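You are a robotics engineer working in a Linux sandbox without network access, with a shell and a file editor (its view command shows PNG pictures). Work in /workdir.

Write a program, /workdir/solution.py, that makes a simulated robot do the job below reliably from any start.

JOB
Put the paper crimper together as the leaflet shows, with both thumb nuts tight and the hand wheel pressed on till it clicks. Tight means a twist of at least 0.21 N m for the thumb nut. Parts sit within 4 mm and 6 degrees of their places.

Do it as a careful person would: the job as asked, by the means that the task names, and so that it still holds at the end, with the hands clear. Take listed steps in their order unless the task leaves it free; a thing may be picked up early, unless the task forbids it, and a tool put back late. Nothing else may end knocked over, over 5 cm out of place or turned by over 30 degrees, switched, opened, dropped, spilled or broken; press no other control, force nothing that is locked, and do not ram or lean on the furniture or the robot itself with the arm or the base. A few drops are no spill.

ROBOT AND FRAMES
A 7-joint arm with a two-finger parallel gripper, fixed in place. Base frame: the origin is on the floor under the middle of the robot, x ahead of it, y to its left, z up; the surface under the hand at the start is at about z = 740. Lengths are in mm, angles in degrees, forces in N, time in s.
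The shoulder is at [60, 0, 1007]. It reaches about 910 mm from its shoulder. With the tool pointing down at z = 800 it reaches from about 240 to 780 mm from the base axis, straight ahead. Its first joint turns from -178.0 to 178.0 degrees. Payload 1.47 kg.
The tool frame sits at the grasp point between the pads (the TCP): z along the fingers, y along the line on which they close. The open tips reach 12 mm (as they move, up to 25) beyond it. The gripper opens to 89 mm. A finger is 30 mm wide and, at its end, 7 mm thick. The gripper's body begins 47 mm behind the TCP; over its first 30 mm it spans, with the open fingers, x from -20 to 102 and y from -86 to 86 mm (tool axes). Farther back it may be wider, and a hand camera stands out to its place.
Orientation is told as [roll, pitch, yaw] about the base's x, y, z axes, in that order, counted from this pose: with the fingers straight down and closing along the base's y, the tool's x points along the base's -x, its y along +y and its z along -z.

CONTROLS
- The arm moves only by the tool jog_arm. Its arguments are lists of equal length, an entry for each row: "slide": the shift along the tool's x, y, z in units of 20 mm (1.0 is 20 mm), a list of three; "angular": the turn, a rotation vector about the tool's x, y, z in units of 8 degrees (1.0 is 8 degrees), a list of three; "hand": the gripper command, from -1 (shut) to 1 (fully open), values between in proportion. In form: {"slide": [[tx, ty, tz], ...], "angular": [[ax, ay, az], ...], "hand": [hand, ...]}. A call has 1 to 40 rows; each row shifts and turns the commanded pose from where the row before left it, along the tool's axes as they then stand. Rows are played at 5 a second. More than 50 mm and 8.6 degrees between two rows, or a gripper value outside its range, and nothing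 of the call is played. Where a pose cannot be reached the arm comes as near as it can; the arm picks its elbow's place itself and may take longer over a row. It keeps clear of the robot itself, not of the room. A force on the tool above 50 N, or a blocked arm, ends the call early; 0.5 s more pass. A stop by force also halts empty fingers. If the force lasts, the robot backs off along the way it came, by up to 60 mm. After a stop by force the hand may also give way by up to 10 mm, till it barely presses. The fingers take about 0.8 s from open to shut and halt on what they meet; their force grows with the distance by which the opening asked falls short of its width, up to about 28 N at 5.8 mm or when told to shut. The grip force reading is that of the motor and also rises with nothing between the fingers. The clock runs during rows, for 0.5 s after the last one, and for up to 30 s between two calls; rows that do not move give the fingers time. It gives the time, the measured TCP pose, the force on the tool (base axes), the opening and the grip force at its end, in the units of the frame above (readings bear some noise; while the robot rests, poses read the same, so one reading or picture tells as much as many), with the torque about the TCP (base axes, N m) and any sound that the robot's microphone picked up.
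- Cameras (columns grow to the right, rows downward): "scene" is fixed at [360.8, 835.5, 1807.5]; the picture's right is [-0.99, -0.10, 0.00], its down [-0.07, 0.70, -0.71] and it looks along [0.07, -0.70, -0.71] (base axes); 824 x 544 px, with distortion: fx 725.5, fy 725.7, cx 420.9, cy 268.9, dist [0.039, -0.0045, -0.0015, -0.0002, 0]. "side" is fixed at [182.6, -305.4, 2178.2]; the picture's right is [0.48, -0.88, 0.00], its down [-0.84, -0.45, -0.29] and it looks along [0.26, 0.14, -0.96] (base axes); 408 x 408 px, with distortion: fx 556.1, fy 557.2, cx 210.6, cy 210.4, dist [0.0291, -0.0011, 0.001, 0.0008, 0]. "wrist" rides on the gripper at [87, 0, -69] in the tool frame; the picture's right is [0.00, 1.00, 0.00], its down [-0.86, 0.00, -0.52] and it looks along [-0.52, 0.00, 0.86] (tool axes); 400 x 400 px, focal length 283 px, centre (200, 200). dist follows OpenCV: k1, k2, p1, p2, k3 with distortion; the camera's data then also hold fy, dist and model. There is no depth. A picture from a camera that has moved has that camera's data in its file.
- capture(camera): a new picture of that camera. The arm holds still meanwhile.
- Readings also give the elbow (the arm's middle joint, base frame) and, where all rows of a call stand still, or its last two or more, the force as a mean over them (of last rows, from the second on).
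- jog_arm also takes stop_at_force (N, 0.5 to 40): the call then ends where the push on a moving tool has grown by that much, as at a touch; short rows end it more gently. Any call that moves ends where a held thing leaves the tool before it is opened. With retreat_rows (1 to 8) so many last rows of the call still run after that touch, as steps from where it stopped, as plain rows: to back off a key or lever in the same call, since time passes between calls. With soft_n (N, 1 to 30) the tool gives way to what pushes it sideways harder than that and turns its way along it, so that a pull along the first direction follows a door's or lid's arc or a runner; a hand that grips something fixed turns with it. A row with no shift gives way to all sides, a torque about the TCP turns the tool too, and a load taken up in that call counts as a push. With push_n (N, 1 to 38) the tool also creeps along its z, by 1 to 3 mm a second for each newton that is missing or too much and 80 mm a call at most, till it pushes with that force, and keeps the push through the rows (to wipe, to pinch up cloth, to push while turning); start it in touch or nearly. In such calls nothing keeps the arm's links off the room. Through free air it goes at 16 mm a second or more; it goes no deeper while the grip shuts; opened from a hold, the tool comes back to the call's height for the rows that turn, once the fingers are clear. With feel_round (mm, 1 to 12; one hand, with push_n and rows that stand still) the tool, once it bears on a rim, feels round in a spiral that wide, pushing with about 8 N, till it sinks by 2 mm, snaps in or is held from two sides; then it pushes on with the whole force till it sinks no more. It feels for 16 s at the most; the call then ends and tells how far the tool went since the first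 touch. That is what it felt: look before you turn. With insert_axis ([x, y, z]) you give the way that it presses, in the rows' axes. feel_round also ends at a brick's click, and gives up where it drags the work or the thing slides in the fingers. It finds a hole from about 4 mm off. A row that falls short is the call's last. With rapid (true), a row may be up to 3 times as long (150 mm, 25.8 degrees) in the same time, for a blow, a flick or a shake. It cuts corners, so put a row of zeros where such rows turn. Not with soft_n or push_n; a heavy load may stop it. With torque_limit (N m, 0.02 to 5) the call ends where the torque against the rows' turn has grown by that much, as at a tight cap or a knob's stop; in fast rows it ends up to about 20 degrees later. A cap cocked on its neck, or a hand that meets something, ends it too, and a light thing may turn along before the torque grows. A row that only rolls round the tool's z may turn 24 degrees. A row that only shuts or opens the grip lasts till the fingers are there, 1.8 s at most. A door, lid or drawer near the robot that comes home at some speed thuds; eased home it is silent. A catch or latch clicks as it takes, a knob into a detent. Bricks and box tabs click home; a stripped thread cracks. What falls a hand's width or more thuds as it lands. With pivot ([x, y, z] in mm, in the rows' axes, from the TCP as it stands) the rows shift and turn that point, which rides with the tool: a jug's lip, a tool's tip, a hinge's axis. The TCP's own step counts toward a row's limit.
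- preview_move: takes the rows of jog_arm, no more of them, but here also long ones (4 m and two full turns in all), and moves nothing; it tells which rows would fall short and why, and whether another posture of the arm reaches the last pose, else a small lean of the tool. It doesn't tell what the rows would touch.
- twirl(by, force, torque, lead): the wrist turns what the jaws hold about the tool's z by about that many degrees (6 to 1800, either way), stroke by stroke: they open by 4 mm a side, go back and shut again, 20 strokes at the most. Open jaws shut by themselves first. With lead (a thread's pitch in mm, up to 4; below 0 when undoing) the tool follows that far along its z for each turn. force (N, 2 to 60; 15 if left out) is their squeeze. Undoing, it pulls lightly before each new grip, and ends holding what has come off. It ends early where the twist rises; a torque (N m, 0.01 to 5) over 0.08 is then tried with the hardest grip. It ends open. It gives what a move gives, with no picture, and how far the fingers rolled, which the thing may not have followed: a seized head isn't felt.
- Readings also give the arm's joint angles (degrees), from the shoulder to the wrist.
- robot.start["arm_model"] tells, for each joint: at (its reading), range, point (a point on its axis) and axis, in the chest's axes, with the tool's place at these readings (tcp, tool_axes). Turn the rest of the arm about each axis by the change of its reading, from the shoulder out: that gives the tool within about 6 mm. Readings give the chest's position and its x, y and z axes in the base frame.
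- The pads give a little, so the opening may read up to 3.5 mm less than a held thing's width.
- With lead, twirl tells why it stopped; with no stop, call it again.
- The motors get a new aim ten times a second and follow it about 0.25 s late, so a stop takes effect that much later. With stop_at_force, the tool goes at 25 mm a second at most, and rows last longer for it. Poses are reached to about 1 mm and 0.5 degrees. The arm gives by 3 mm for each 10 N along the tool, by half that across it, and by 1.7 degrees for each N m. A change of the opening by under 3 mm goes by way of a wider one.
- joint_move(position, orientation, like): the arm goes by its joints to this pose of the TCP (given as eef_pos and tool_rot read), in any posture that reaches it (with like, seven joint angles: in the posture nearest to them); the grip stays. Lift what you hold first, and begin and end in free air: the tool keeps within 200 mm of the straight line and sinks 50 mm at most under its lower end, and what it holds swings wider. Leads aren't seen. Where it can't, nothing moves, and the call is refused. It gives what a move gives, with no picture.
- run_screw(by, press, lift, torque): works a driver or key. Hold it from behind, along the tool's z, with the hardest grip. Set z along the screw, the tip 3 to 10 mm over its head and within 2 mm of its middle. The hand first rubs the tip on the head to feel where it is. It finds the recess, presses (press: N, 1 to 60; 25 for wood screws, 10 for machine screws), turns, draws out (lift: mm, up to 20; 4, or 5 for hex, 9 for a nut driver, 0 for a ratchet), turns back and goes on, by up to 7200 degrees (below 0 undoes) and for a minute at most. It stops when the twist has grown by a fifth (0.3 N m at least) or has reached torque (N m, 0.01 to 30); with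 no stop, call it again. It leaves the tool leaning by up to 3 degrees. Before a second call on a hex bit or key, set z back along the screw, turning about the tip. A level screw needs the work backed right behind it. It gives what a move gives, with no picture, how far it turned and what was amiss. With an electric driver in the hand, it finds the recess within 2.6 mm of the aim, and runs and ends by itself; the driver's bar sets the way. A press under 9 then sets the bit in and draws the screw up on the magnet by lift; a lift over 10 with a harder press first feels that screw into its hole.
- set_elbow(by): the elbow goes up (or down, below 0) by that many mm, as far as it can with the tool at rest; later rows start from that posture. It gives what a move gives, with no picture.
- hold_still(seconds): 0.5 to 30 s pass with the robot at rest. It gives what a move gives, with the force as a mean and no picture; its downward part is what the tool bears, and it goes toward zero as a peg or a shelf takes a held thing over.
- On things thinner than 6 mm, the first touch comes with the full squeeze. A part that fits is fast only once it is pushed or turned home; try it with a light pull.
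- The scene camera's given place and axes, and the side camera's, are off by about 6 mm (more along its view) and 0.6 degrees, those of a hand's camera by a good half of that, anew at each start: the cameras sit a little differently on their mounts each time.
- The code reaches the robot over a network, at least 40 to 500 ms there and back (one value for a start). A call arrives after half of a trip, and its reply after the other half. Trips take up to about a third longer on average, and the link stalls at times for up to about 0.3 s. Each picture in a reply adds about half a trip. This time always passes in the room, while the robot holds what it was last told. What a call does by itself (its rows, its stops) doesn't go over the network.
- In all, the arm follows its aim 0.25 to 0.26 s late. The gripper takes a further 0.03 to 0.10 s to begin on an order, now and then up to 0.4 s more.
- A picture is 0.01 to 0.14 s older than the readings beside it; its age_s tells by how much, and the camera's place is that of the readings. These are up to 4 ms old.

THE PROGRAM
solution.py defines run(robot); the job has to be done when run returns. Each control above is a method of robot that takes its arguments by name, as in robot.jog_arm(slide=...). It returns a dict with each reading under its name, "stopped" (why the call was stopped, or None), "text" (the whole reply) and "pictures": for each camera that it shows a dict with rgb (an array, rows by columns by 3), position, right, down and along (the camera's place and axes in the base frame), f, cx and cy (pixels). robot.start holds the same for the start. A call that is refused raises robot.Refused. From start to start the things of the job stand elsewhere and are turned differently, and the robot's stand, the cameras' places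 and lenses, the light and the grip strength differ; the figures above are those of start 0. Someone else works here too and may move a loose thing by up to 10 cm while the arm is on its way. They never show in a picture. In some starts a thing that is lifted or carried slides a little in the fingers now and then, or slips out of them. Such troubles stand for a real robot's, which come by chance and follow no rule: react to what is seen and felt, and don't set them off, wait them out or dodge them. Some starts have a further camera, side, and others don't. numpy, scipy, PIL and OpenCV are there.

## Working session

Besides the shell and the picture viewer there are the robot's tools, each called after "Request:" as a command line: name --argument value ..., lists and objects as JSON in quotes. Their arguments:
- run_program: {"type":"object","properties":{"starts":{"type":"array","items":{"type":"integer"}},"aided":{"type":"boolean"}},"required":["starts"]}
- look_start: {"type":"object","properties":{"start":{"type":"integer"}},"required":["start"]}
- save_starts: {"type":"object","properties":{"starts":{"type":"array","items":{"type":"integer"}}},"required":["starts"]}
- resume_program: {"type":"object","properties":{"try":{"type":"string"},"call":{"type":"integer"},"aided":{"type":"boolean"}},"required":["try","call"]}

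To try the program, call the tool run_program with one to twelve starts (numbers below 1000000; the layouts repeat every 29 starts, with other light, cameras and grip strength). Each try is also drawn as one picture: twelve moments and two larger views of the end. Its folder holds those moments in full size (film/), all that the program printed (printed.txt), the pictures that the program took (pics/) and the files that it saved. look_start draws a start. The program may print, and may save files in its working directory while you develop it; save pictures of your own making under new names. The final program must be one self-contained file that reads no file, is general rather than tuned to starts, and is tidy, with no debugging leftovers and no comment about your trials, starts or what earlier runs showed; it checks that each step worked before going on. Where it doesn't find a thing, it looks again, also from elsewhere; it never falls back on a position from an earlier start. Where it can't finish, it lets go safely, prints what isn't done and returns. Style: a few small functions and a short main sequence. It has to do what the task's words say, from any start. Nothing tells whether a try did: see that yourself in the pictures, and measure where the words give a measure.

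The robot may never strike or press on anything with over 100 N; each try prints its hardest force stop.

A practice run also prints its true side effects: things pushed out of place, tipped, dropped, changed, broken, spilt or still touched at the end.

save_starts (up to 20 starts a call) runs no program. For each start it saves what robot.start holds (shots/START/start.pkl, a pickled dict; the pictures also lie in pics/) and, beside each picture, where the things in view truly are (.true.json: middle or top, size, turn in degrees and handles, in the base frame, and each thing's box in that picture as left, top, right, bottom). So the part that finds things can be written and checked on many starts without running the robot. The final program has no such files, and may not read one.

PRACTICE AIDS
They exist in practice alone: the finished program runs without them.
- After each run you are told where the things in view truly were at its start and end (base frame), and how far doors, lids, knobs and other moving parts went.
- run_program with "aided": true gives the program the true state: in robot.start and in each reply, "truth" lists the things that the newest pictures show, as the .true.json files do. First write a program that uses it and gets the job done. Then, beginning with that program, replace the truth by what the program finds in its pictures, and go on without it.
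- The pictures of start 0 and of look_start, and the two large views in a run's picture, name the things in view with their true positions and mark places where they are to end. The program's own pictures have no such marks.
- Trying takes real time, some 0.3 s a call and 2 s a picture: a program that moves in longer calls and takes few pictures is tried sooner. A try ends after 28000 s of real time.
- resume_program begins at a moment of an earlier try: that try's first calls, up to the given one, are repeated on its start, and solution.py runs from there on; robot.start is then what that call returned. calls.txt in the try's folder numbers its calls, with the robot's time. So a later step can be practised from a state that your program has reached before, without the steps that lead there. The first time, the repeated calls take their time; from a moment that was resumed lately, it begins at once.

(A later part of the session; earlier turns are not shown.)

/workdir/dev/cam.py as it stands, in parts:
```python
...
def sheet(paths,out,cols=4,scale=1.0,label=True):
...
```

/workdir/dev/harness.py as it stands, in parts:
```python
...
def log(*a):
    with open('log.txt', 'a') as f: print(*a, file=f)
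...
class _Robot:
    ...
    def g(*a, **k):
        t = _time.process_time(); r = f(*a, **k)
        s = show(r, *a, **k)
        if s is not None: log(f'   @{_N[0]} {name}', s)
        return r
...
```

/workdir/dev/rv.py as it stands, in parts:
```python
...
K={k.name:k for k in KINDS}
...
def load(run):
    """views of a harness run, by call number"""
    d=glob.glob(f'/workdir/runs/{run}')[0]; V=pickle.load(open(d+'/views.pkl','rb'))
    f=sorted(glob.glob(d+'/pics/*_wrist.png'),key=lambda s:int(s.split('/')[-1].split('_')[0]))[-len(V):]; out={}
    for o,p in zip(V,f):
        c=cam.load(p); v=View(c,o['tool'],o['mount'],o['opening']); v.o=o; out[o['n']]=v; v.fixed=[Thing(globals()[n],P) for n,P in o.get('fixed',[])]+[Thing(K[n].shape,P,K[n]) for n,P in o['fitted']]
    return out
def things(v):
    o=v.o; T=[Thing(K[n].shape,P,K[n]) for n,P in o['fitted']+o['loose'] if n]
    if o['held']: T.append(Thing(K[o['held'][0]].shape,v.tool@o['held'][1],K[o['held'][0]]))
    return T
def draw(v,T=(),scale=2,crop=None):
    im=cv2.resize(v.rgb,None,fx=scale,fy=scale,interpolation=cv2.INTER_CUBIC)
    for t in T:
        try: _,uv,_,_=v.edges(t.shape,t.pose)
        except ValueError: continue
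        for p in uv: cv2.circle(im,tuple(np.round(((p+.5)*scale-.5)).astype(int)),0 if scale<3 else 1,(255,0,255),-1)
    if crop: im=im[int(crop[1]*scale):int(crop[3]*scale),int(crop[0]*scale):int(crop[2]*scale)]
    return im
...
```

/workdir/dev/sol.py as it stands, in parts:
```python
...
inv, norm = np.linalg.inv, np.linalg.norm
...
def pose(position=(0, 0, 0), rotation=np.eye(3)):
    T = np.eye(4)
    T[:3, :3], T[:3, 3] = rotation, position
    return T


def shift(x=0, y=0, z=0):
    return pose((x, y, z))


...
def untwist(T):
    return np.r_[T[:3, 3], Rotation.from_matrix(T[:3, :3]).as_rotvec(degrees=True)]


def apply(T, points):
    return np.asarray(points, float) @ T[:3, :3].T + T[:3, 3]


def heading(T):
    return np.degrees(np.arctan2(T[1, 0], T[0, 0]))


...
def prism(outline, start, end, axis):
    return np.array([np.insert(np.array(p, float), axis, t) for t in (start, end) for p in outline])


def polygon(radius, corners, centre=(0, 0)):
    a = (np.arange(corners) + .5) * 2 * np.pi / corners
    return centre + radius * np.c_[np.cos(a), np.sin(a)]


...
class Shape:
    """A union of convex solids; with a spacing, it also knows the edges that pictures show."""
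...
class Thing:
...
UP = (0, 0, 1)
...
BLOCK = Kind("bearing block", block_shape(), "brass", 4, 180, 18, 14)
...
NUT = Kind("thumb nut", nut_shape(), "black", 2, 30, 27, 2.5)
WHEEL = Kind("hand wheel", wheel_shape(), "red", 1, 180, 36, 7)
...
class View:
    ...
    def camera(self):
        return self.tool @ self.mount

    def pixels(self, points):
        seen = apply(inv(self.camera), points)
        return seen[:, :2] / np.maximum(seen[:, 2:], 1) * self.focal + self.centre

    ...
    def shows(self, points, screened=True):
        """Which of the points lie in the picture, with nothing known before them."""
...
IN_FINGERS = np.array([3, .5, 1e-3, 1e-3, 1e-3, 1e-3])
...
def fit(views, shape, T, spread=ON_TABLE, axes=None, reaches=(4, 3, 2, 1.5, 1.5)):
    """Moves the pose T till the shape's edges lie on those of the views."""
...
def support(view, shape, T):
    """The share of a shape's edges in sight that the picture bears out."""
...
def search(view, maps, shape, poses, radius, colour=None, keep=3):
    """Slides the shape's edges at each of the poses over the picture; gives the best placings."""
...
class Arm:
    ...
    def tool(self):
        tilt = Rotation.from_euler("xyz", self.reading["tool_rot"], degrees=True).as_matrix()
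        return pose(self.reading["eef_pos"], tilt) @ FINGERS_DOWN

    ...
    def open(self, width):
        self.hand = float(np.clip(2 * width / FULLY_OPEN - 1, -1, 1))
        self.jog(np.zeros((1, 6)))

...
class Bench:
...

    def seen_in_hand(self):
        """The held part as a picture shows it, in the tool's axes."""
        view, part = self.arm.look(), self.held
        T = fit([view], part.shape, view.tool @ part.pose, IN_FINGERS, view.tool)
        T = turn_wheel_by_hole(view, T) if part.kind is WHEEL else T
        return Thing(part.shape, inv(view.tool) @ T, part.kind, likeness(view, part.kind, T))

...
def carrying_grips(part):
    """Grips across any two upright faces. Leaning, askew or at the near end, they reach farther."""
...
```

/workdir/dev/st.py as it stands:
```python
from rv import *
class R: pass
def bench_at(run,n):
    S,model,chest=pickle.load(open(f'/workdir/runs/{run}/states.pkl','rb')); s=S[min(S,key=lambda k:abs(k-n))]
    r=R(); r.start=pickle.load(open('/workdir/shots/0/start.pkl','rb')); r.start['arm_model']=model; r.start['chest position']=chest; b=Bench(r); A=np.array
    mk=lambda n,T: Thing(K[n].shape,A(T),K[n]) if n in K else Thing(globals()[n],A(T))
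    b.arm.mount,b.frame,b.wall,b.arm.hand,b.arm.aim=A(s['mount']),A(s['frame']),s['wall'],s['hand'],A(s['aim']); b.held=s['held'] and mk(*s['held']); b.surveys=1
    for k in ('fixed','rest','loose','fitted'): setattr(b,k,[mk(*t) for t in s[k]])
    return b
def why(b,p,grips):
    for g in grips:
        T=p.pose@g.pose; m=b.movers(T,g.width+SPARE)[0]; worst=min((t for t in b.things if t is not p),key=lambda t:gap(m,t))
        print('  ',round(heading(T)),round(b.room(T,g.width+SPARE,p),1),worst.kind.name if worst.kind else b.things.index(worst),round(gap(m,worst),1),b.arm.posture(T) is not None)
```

```bash
cd /workdir/dev && cat > t9.py <<'E'
from st import *
b=bench_at('014_start121',343); p=[p for p in b.loose if p.kind is NUT][0]; G=[g for g in carrying_grips(p) if abs(heading(p.pose@g.pose))<40 and g.cost<7]; print([g.cost for g in G]); why(b,p,G)
import re,glob,collections
D=collections.defaultdict(list)
for f in glob.glob('../runs/014_*/log.txt'):
    for l in open(f):
        m=re.search(r'seen_in_hand (\w+ \w+) d\[(.*?)\] s([\d.]+) free\[(.*?)\] s([\d.]+) TRUE \[(.*?)\] vs \[(.*?)\]',l)
        if m:
            a=lambda i:np.array(m[i].split(),float); e=a(7)-a(6); D[m[1]].append([*e,*a(4),float(m[3]),float(m[5])])
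            if abs(e[2])>2 or abs(e[0])>2: print(f[12:20],l.strip()[:170].replace('seen_in_hand',''))
for k,v in D.items(): v=np.array(v); print(k,len(v),'median',np.median(v,0),'sd',1.48*np.median(abs(v-np.median(v,0)),0),'min',v[:,6].min())
E
python t9.py
```

```text
[0.0, 3.0, 5.0, 0.0, 3.0, 5.0, 0.0, 3.0, 5.0]
   26 -10.0 2 -10.0 True
   26 -1.3 bridge plate -1.3 True
   26 -13.8 bridge plate -13.7 True
   -34 -4.9 2 -4.9 True
   -34 -0.4 bridge plate -0.4 True
   -34 -10.1 bridge plate -10.0 True
   -4 -13.0 2 -13.0 True
   -4 -0.7 bridge plate -0.7 True
   -4 -14.9 bridge plate -14.9 True
start121 @70  drive roller d[0.79 0.07 0.  ] s0.48 free[ 0.57  1.32 -0.64] s0.61 TRUE [-9.9 -0.  19.7] vs [-9.5  0.2 16.1] tilt 90
start121 @73  drive roller d[-0.05  0.02  0.  ] s0.48 free[-0.04  0.96 -0.82] s0.57 TRUE [-10.1  -0.1  19.3] vs [-9.6  0.2 16.1] tilt 90
start120 @73  drive roller d[-1.27 -0.2  -0.  ] s0.35 free[ 0.38 -1.84  0.47] s0.42 TRUE [-12.4   0.6  16.8] vs [ 9.2 -0.2 17.4] tilt 90
start122 @29  bearing block d[ 0.89 -0.12  0.  ] s0.45 free[-1.16  1.21  2.18] s0.52 TRUE [-0.1  0.7 28.8] vs [ 1.  -0.2 25.3] tilt 0
start122 @32  bearing block d[ 0.03  0.18 -0.  ] s0.45 free[-1.55  0.78  2.01] s0.51 TRUE [ 0.9  0.2 28.5] vs [ 1.  -0.  25.3] tilt 0
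start122 @294  bridge plate d[ 0.27 -0.78  0.  ] s0.11 free[-0.52  1.5  -0.66] s0.13 TRUE [ 64.2 200.1 146.6] vs [ 0.6 -0.8 18.9] tilt 0
start137 @75  drive roller d[-0.55 -0.15 -0.  ] s0.43 free[ 0.38 -0.96  0.34] s0.47 TRUE [ 9.5 -0.2 16. ] vs [-10.9  -0.1  16.5] tilt 90
start137 @79  drive roller d[-0.13 -0.07 -0.  ] s0.45 free[ 0.35 -1.33  1.27] s0.54 TRUE [ 9.4  0.1 16.4] vs [-11.1  -0.2  16.5] tilt 90
start137 @82  drive roller d[ 0.11  0.05 -0.  ] s0.39 free[ 0.68 -1.35  1.28] s0.46 TRUE [ 9.1  0.2 16.3] vs [-10.9  -0.2  16.5] tilt 90
start137 @383  hand wheel d[ 0.01 -0.02 -0.  ] s0.73 free[ 0.13  0.07 -0.41] s0.74 TRUE [-5.1 -0.4 13. ] vs [-7.2 -0.3 13.3] tilt 90
start137 @445  hand wheel d[ 0.01 -0.02  0.  ] s0.72 free[ 0.06  0.11 -0.35] s0.71 TRUE [-5.6 -0.1 12.8] vs [-7.7 -0.3 12.9] tilt 90
start124 @93  bearing block d[0.03 0.08 0.  ] s0.48 free[-2.38  1.81  2.24] s0.59 TRUE [-1.   0.  28.1] vs [ 0.3 -0.2 24.4] tilt 0
start124 @96  bearing block d[ 0.07 -0.22  0.  ] s0.50 free[-1.95  1.39  1.97] s0.58 TRUE [-1.1 -0.3 28.2] vs [ 0.4 -0.4 24.4] tilt 0
bearing block 118 median [-0.4   0.    0.1  -0.82  0.72 -0.04  0.69  0.73] sd [0.44 0.44 0.3  0.78 0.73 0.95 0.06 0.04] min 0.45
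drive roller 25 median [-0.2  -0.1   0.2   0.31 -0.96  0.68  0.56  0.64] sd [0.59 0.44 0.44 0.25 0.33 0.37 0.07 0.04] min 0.35
top roller 24 median [-0.2   0.    0.2   0.59 -1.61  1.27  0.53  0.64] sd [0.44 0.3  0.3  0.28 0.28 0.33 0.07 0.03] min 0.45
paper guide 48 median [-0.3   0.    0.1   0.15 -0.14 -0.17  0.78  0.8 ] sd [0.3  0.44 0.3  0.21 0.3  0.35 0.07 0.07] min 0.54
bridge plate 26 median [-0.3  -0.15  0.15  0.1  -0.26 -0.15  0.78  0.89] sd [0.3  0.52 0.37 0.09 0.14 0.15 0.07 0.04] min 0.11
thumb nut 45 median [-0.7  -0.1   0.5  -0.71  0.3   0.36  0.58  0.63] sd [0.3  0.3  0.3  0.75 0.59 1.08 0.06 0.06] min 0.48
hand wheel 42 median [-1.4  -0.05  0.3  -0.53  0.38 -0.4   0.69  0.73] sd [0.52 0.22 0.3  0.9  0.38 0.5  0.05 0.03] min 0.47
```

```bash
cd /workdir/dev && cat > t10.py <<'E'
from rv import *
import collections,time
def apparent(v,shape,P,drops):
    Ts=[fit([v],shape,v.tool@shift(z=z)@P,np.array([.6,.5,1.5,1e-3,1.5,1e-3]),v.tool,(2,1.5,1.5,1.5)) for z in drops]
    S=[support(v,shape,T) for T in Ts]; k=int(np.argmax(S)); return inv(v.tool)@Ts[k],S[k]
D=collections.defaultdict(list); B=collections.defaultdict(list)
for d in sorted(glob.glob('../runs/014_*')):
    run=d.split('/')[-1]; V=load(run); base=None
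    for n,v in V.items():
        if not v.o['held']: base=None; continue
        k=K[v.o['held'][0]]; P=v.o['held'][1]; tr=[t for t in v.o['truth'] if t['name']==k.name]
        true=apply(inv(v.tool),min(tr,key=lambda t:norm(t['centre']-v.tool[:3,3]))['centre']) if tr else np.zeros(3)
        if base is None:
            Tx=inv(v.tool)@fit([v],k.shape,v.tool@P,IN_FINGERS,v.tool)
            if abs(true[0]-apply(P,k.shape.middle)[0])<5: B[k.name].append([*(apply(P,k.shape.middle)-true),*(apply(Tx,k.shape.middle)-true)[:2]])
            A,s=apparent(v,k.shape,P,[0]); base=(A,s,true); continue
        A,s=apparent(v,k.shape,base[0],range(0,13,2)); m=apply(A,k.shape.middle)-apply(base[0],k.shape.middle); p=untwist(A@inv(base[0]))[4]
        t=true-base[2]
        if abs(t[2])>1.6 or abs(m).max()>.9 or abs(p)>2 or s<.7*base[1]: print(run[9:],n,k.name,'est',m,round(p,1),'true',t,f'{s:.2f}/{base[1]:.2f}')
        else: D[k.name].append([m[0],m[2],p,s/base[1]])
    load.cache_clear()
for k,v in D.items(): v=np.array(v); print(k,len(v),'mean',v.mean(0),'sd',v.std(0),'minratio',v[:,3].min().round(2))
for k,v in B.items(): v=np.array(v); print('base',k,len(v),'mean',v.mean(0),'sd',v.std(0))
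E
time python t10.py
```

```text
121 70 drive roller est [-0.01  0.07  2.78] 0.2 true [-0.28 -0.09  3.6 ] 0.66/0.59
121 73 drive roller est [0.   0.07 2.85] 0.2 true [-0.56 -0.11  3.12] 0.63/0.59
122 29 bearing block est [0.03 0.03 3.17] 0.2 true [-0.5   0.56  3.3 ] 0.69/0.63
122 32 bearing block est [0.13 0.08 3.08] 0.1 true [0.43 0.09 2.92] 0.70/0.63
122 294 bridge plate est [-0.65 -0.19  0.28] -1.5 true [ 62.91 200.13 127.7 ] 0.30/0.91
124 93 bearing block est [-0.46  0.    2.98] 0.2 true [-1.82  0.69  3.83] 0.75/0.75
124 96 bearing block est [-0.41 -0.06  2.94] -0.0 true [-1.91  0.32  3.94] 0.72/0.75
137 506 hand wheel est [-1.31 -0.17  0.41] -1.3 true [ 0.13  0.09 -0.2 ] 0.71/0.39
137 508 hand wheel est [-1.35 -0.13  0.37] -1.1 true [ 0.61 -0.5   0.08] 0.68/0.39
137 758 hand wheel est [-1.2  -0.13  0.3 ] -1.5 true [ 0.07  0.22 -0.51] 0.66/0.38
137 760 hand wheel est [-1.22 -0.11  0.32] -1.6 true [ 0.21 -0.46 -0.47] 0.64/0.38
137 821 hand wheel est [-1.01 -0.09  0.22] -1.3 true [ 0.03  0.63 -0.57] 0.67/0.40
137 823 hand wheel est [-0.99 -0.05  0.26] -1.5 true [ 0.47 -0.13  0.18] 0.66/0.40
bearing block 74 mean [-0.14  0.11 -0.01  1.03] sd [0.2  0.14 0.27 0.06] minratio 0.89
drive roller 14 mean [ 0.04 -0.23  0.24  1.02] sd [0.14 0.22 0.27 0.08] minratio 0.89
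top roller 16 mean [ 0.26 -0.49  0.36  1.09] sd [0.07 0.2  0.17 0.06] minratio 1.0
paper guide 32 mean [ 0.05 -0.07  0.12  1.03] sd [0.25 0.24 0.33 0.13] minratio 0.79
bridge plate 16 mean [-0.06  0.1  -0.08  0.95] sd [0.03 0.05 0.03 0.03] minratio 0.88
thumb nut 30 mean [-0.04 -0.05  0.19  1.01] sd [0.1  0.17 0.38 0.09] minratio 0.82
hand wheel 22 mean [-0.43 -0.01 -0.22  1.3 ] sd [0.25 0.18 0.33 0.18] minratio 1.1
base bearing block 40 mean [-0.29  0.08  0.07 -0.39  0.03] sd [0.56 0.33 0.2  0.39 0.35]
base drive roller 7 mean [ 0.08 -0.1   0.39 -0.16 -0.1 ] sd [0.49 0.3  0.21 0.31 0.38]
base top roller 8 mean [ 0.01 -0.07  0.3  -0.11 -0.07] sd [0.45 0.16 0.2  0.28 0.2 ]
base paper guide 16 mean [-0.29  0.    0.11 -0.34 -0.05] sd [0.32 0.35 0.23 0.39 0.32]
base bridge plate 9 mean [-0.27 -0.16  0.13 -0.22 -0.18] sd [0.53 0.42 0.15 0.35 0.49]
base thumb nut 15 mean [-0.27 -0.05  0.7  -0.66 -0.08] sd [0.52 0.36 0.18 0.26 0.32]
base hand wheel 14 mean [-0.03  0.24  0.3  -1.08  0.09] sd [0.39 0.25 0.16 0.63 0.23]
real	0m58.301s
user	0m56.596s
sys	0m1.618s
```

```bash
cd /workdir/dev && cat > t11.py <<'E'
from rv import *
data={NUT:[],WHEEL:[],BLOCK:[]}
for s in (116,119,122,123,124,125):
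    V=load(f'014_start{s}'); ns=list(V)
    for a,n in zip(ns,ns[1:]):
        v=V[n]
        if v.o['held'] and not V[a].o['held'] and K[v.o['held'][0]] in data:
            k=K[v.o['held'][0]]; data[k].append((V[a],v,v.tool@v.o['held'][1]))
    load.cache_clear()
def score(k,shape):
    out=[]
    for a,v,T in data[k][:12]:
        Ta=fit([a],shape,T); Tv=fit([v],shape,Ta,np.array([3,.5,1e-3,1e-3,1e-3,2]),v.tool)
        out.append([support(a,shape,Ta),support(v,shape,Tv),(inv(v.tool)@Tv-inv(v.tool)@Ta)[0,3]])
    return np.mean(out,0)
for R,h,r in [(14,15,3.4),(14,15.5,3.4),(14,14.5,3.4),(13.7,15,3.4),(13.4,15,3.4),(14,15,3.0),(14,15,3.9),(13.7,15.5,3.4)]:
    print('nut',R,h,r,score(NUT,Shape([prism(polygon(R, 12), 0, h, 2)], 2, [((0, 0, h), r, UP)])))
for R,h in [(19.3,12.7),(19.5,13),(19.5,12.2),(19,12.7),(19.3,13.3),(19.3,12)]:
    print('wheel',R,h,score(WHEEL,Shape([prism(polygon(R, 8, (0, 18)), -h, h, 0)], 1.5)))
ims=[]
for k in (NUT,WHEEL):
    for a,v,T in data[k][:2]: ims.append(draw(v,[Thing(k.shape,fit([v],k.shape,T,IN_FINGERS,v.tool))],3,[130,140,270,330]))
cam.sheet(ims,'../v/a.png',4,1,False)
E
python t11.py
```

```text
nut 14 15 3.4 [ 0.71  0.58 -0.47]
nut 14 15.5 3.4 [ 0.7   0.55 -0.2 ]
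nut 14 14.5 3.4 [ 0.72  0.62 -0.67]
nut 13.7 15 3.4 [ 0.71  0.64 -0.42]
nut 13.4 15 3.4 [ 0.58  0.52 -0.45]
nut 14 15 3.0 [ 0.68  0.54 -0.37]
nut 14 15 3.9 [ 0.67  0.55 -0.35]
nut 13.7 15.5 3.4 [ 0.73  0.62 -0.18]
wheel 19.3 12.7 [ 0.7   0.6  -0.14]
wheel 19.5 13 [ 0.49  0.43 -0.08]
wheel 19.5 12.2 [ 0.7   0.61 -0.39]
wheel 19 12.7 [ 0.75  0.66 -0.46]
wheel 19.3 13.3 [ 0.57  0.38 -0.12]
wheel 19.3 12 [ 0.72  0.67 -0.46]
```

View /workdir/v/a.png

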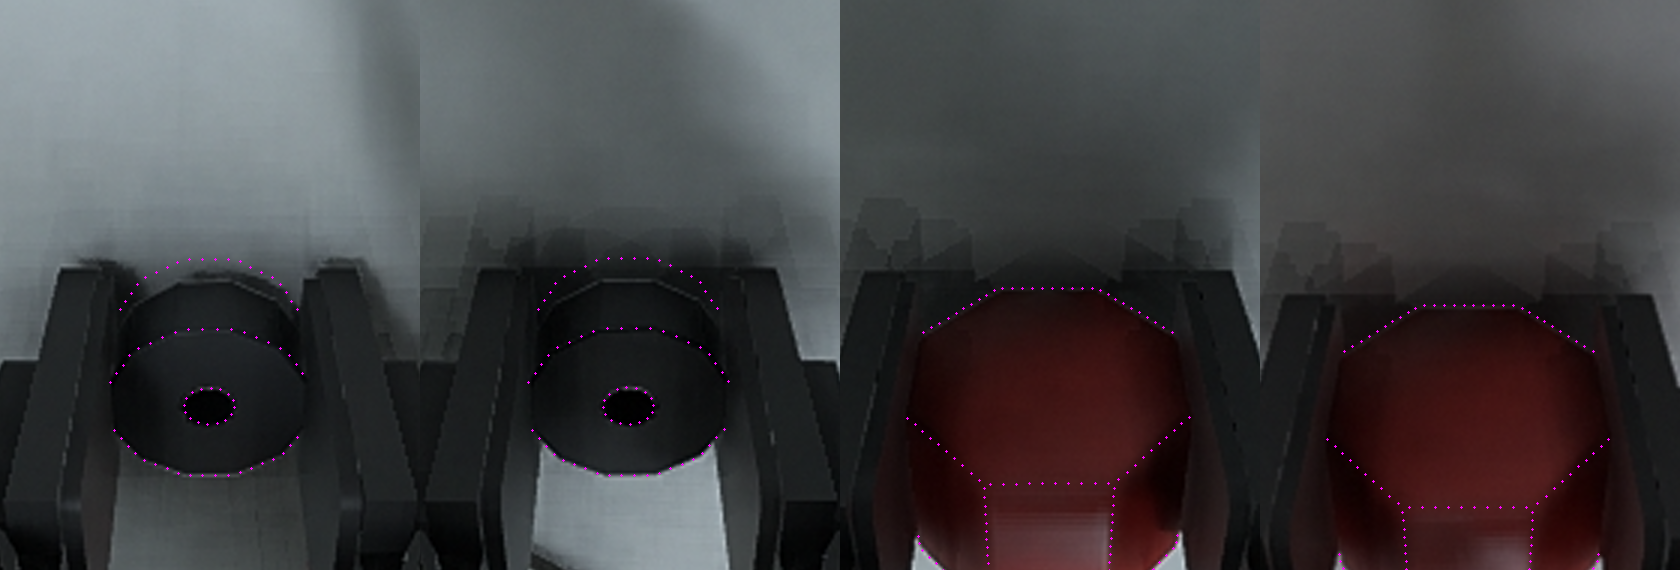

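```bash
cd /workdir/dev && python - <<'E'
s=open('t11.py').read()
s=s[:s.index('for R,h,r in')]+'''
for R,z0,h,rb in [(13.8,3,15,8),(13.8,4,15,8),(13.8,5,15,8),(13.8,6,15,8),(13.8,5,15,6),(13.8,5,15,10),(13.8,4.5,15.3,8),(13.8,5,15.5,8)]:
    print('nut',R,z0,h,rb,score(NUT,Shape([prism(polygon(R, 12), z0, h, 2),prism(polygon(rb, 12), 0, z0, 2)], 2, [((0, 0, h), 3.4, UP)])))
ims=[]
V=load('014_start116')
for n,v in V.items():
    for t in things(v):
        if t.kind is NUT and not v.o['held']:
            e=v.camera[:3,3]-t.middle
            if e[2]/norm(e)<.72 and norm(e)<330 and v.shows(t.corners).all():
                u=v.pixels([t.middle])[0].astype(int)
                if u.min()>25 and u.max()<375: ims.append((e[2]/norm(e),draw(v,[],6,[u[0]-25,u[1]-25,u[0]+25,u[1]+25])))
ims.sort(key=lambda a:a[0]); print([round(a[0],2) for a in ims])
cam.sheet([a[1] for a in ims[:5]],'../v/a.png',5,1,False)
'''
open('t11.py','w').write(s)
E
python t11.py
```

```text
nut 13.8 3 15 8 [ 0.77  0.69 -0.38]
nut 13.8 4 15 8 [ 0.85  0.79 -0.31]
nut 13.8 5 15 8 [ 0.89  0.85 -0.46]
nut 13.8 6 15 8 [ 0.8   0.66 -0.34]
nut 13.8 5 15 6 [ 0.89  0.85 -0.46]
nut 13.8 5 15 10 [ 0.89  0.84 -0.48]
nut 13.8 4.5 15.3 8 [ 0.86  0.78 -0.17]
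nut 13.8 5 15.5 8 [ 0.88  0.75 -0.15]
[0.49]
```

View /workdir/v/a.png

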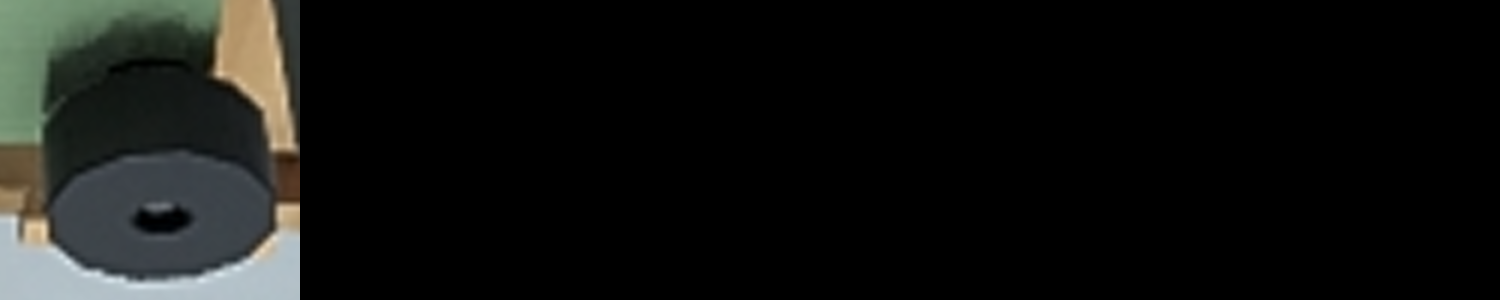

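```bash
cd /workdir && sq() { sed 's/joint err \[[^]]*\]/mv/; s/the force on the tool changed by as much as was asked//; s/ F\[[^]]*\]//' | cut -c1-190; }; awk '/^#135 /,/^#150 /' runs/014_start124/log.txt | sq; echo; awk '/^#288 /,/^#303 /' runs/014_start122/log.txt | sq; echo; awk '/^#20 /,/^#25 /' runs/014_start116/log.txt | sq; grep -A1 "@25 seen" runs/014_start116/log.txt | sq
```

```text
#135 t202 jog_a 10x[ 0.   0.  38.5] w32 {'stop_at_force': 5} -> [751.5, 131.6, 779.8] [0.0, 0.2, -20.1] w31.9 
#136 t203 mv -> [751.4, 131.5, 779.7] [0.0, 0.2, -20.1] w31.9 
#137 t204 jog_a 1x[0. 0. 0.] w0  -> [751.4, 131.5, 779.6] [-0.1, 0.2, -20.1] w18.7 
   @138 seen_in_hand bearing block d[-0.81 -0.28 -0.  ] s0.69 free[-1.27  0.24  3.47] s0.65 TRUE [-0.9 -0.2 25.4] vs [-0.4 -0.3 25.6] tilt 0
#139 t206 jog_a 4x[ -0.  -0. -55.] w0  -> [750.5, 132.5, 833.8] [-0.1, 0.2, -20.1] w18.7 
   @139 fetch ----- holds bearing block
#140 t207 mv -> [751.0, 125.2, 835.2] [-0.2, 0.0, -22.6] w0.0 stopped: the held thing left the tool 
   @140 !!!!! SETBACK the held thing left the tool; the commanded pose is now the measured one
#141 t207 jog_a 1x[0. 0. 0.] w0  -> [750.3, 127.6, 834.6] [-0.1, 0.2, -22.4] w0.0 
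#142 t209 jog_a 7x[  1.6   1.7 -64.8] w0  -> [750.3, 129.9, 899.0] [-0.1, 0.2, -22.4] w0.0 
#143 t211 jog_a 1x[0. 0. 0.] w89  -> [750.4, 129.9, 899.5] [-0.1, 0.1, -22.4] w89.1 
#144 t215 mv -> [689.9, 151.9, 996.0] [-0.2, 31.1, 179.8] w89.1 
   @145 note_parts roller[537  16]0.81 guide[ 632 -502]0.94 guide[ 563 -385]0.88 nut[ 472 -327]0.78 wheel[ 789 -414]0.74 plate[ 431 -430]0.96 nut[615 -26]0.65 block[750 132]0.89 MISSING []
   @145 choose_grip bearing block [750.2 132.5 740.    0.    0.  159.6] of 2 -> (array([750.2, 132.5, 779. ,  -0. ,  -0. , -20.4]), 18, 11.0)
#146 t217 jog_a 1x[0. 0. 0.] w32  -> [689.6, 152.1, 996.1] [0.0, 31.1, 180.0] w31.4 
#147 t222 mv -> [750.7, 132.5, 834.0] [0.2, -0.1, -20.4] w31.4 
   @148 recheck True bearing block [750.8 132.4 740.   -0.    0.  159.5]
#149 t223 mv -> [751.1, 132.7, 819.6] [0.2, -0.1, -20.4] w31.4 
#150 t226 jog_a 10x[ 0.  -0.  38.5] w32 {'stop_at_force': 5} -> [750.7, 132.5, 779.8] [0.2, -0.1, -20.4] w31.4 

#288 t480 mv -> [423.4, -223.0, 768.7] [0.1, 0.2, 125.1] w72.5 
#289 t482 jog_a 1x[0. 0. 0.] w0  -> [423.3, -223.1, 768.9] [0.0, 0.2, 124.6] w57.8 
   @290 seen_in_hand bridge plate d[ 0.14 -0.02 -0.  ] s0.77 free[ 0.18 -0.21 -0.33] s0.90 TRUE [ 1.3 -0.1 18.9] vs [ 0.3 -0.  18.9] tilt 0
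#291 t485 jog_a 4x[ -0.  -0. -55.] w0  -> [423.1, -223.5, 825.7] [-0.2, 0.1, 124.7] w0.0 stopped in row 4: the held thing left the tool 
   @291 fetch ----- holds bridge plate
#292 t487 mv -> [423.5, -223.9, 897.3] [-0.3, 0.3, 124.7] w0.0 
#293 t489 mv -> [618.3, -158.9, 896.8] [0.2, 0.1, 90.2] w0.0 
   @294 seen_in_hand bridge plate d[ 0.27 -0.78  0.  ] s0.11 free[-0.52  1.5  -0.66] s0.13 TRUE [ 64.2 200.1 146.6] vs [ 0.6 -0.8 18.9] tilt 0
   @294 !!!!! SETBACK the bridge plate has slid in the fingers
#295 t490 jog_a 1x[0. 0. 0.] w0  -> [617.8, -159.0, 896.8] [0.0, 0.0, 90.1] w0.0 
#296 t491 jog_a 1x[-0.3 -0.1 -3.1] w0  -> [617.6, -159.2, 900.2] [0.0, 0.0, 90.1] w0.0 
#297 t493 jog_a 1x[0. 0. 0.] w89  -> [617.7, -159.2, 899.9] [0.0, 0.0, 90.1] w88.9 
#298 t496 mv -> [570.8, -188.3, 996.2] [0.1, 31.3, -180.0] w88.9 
   @299 note_parts nut[ 506 -387]0.74 nut[ 422 -395]0.68 wheel[ 753 -419]0.66 plate[ 417 -223]0.88 MISSING []
   @299 choose_grip bridge plate [ 417.  -223.   740.    -0.    -0.   124.5] of 6 -> (array([ 417. , -223. ,  769.2,   -0. ,   -0. ,  124.5]), 58, 30.0)
#300 t498 jog_a 1x[0. 0. 0.] w72  -> [571.0, -188.3, 996.1] [0.1, 31.3, 179.9] w72.2 
#301 t500 mv -> [416.3, -223.3, 824.2] [0.0, 0.0, 124.5] w72.2 
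   @302 recheck True bridge plate [ 417.6 -222.9  740.    -0.    -0.   124.5]
#303 t502 mv -> [417.7, -222.8, 809.3] [0.0, -0.1, 124.6] w72.2 
```

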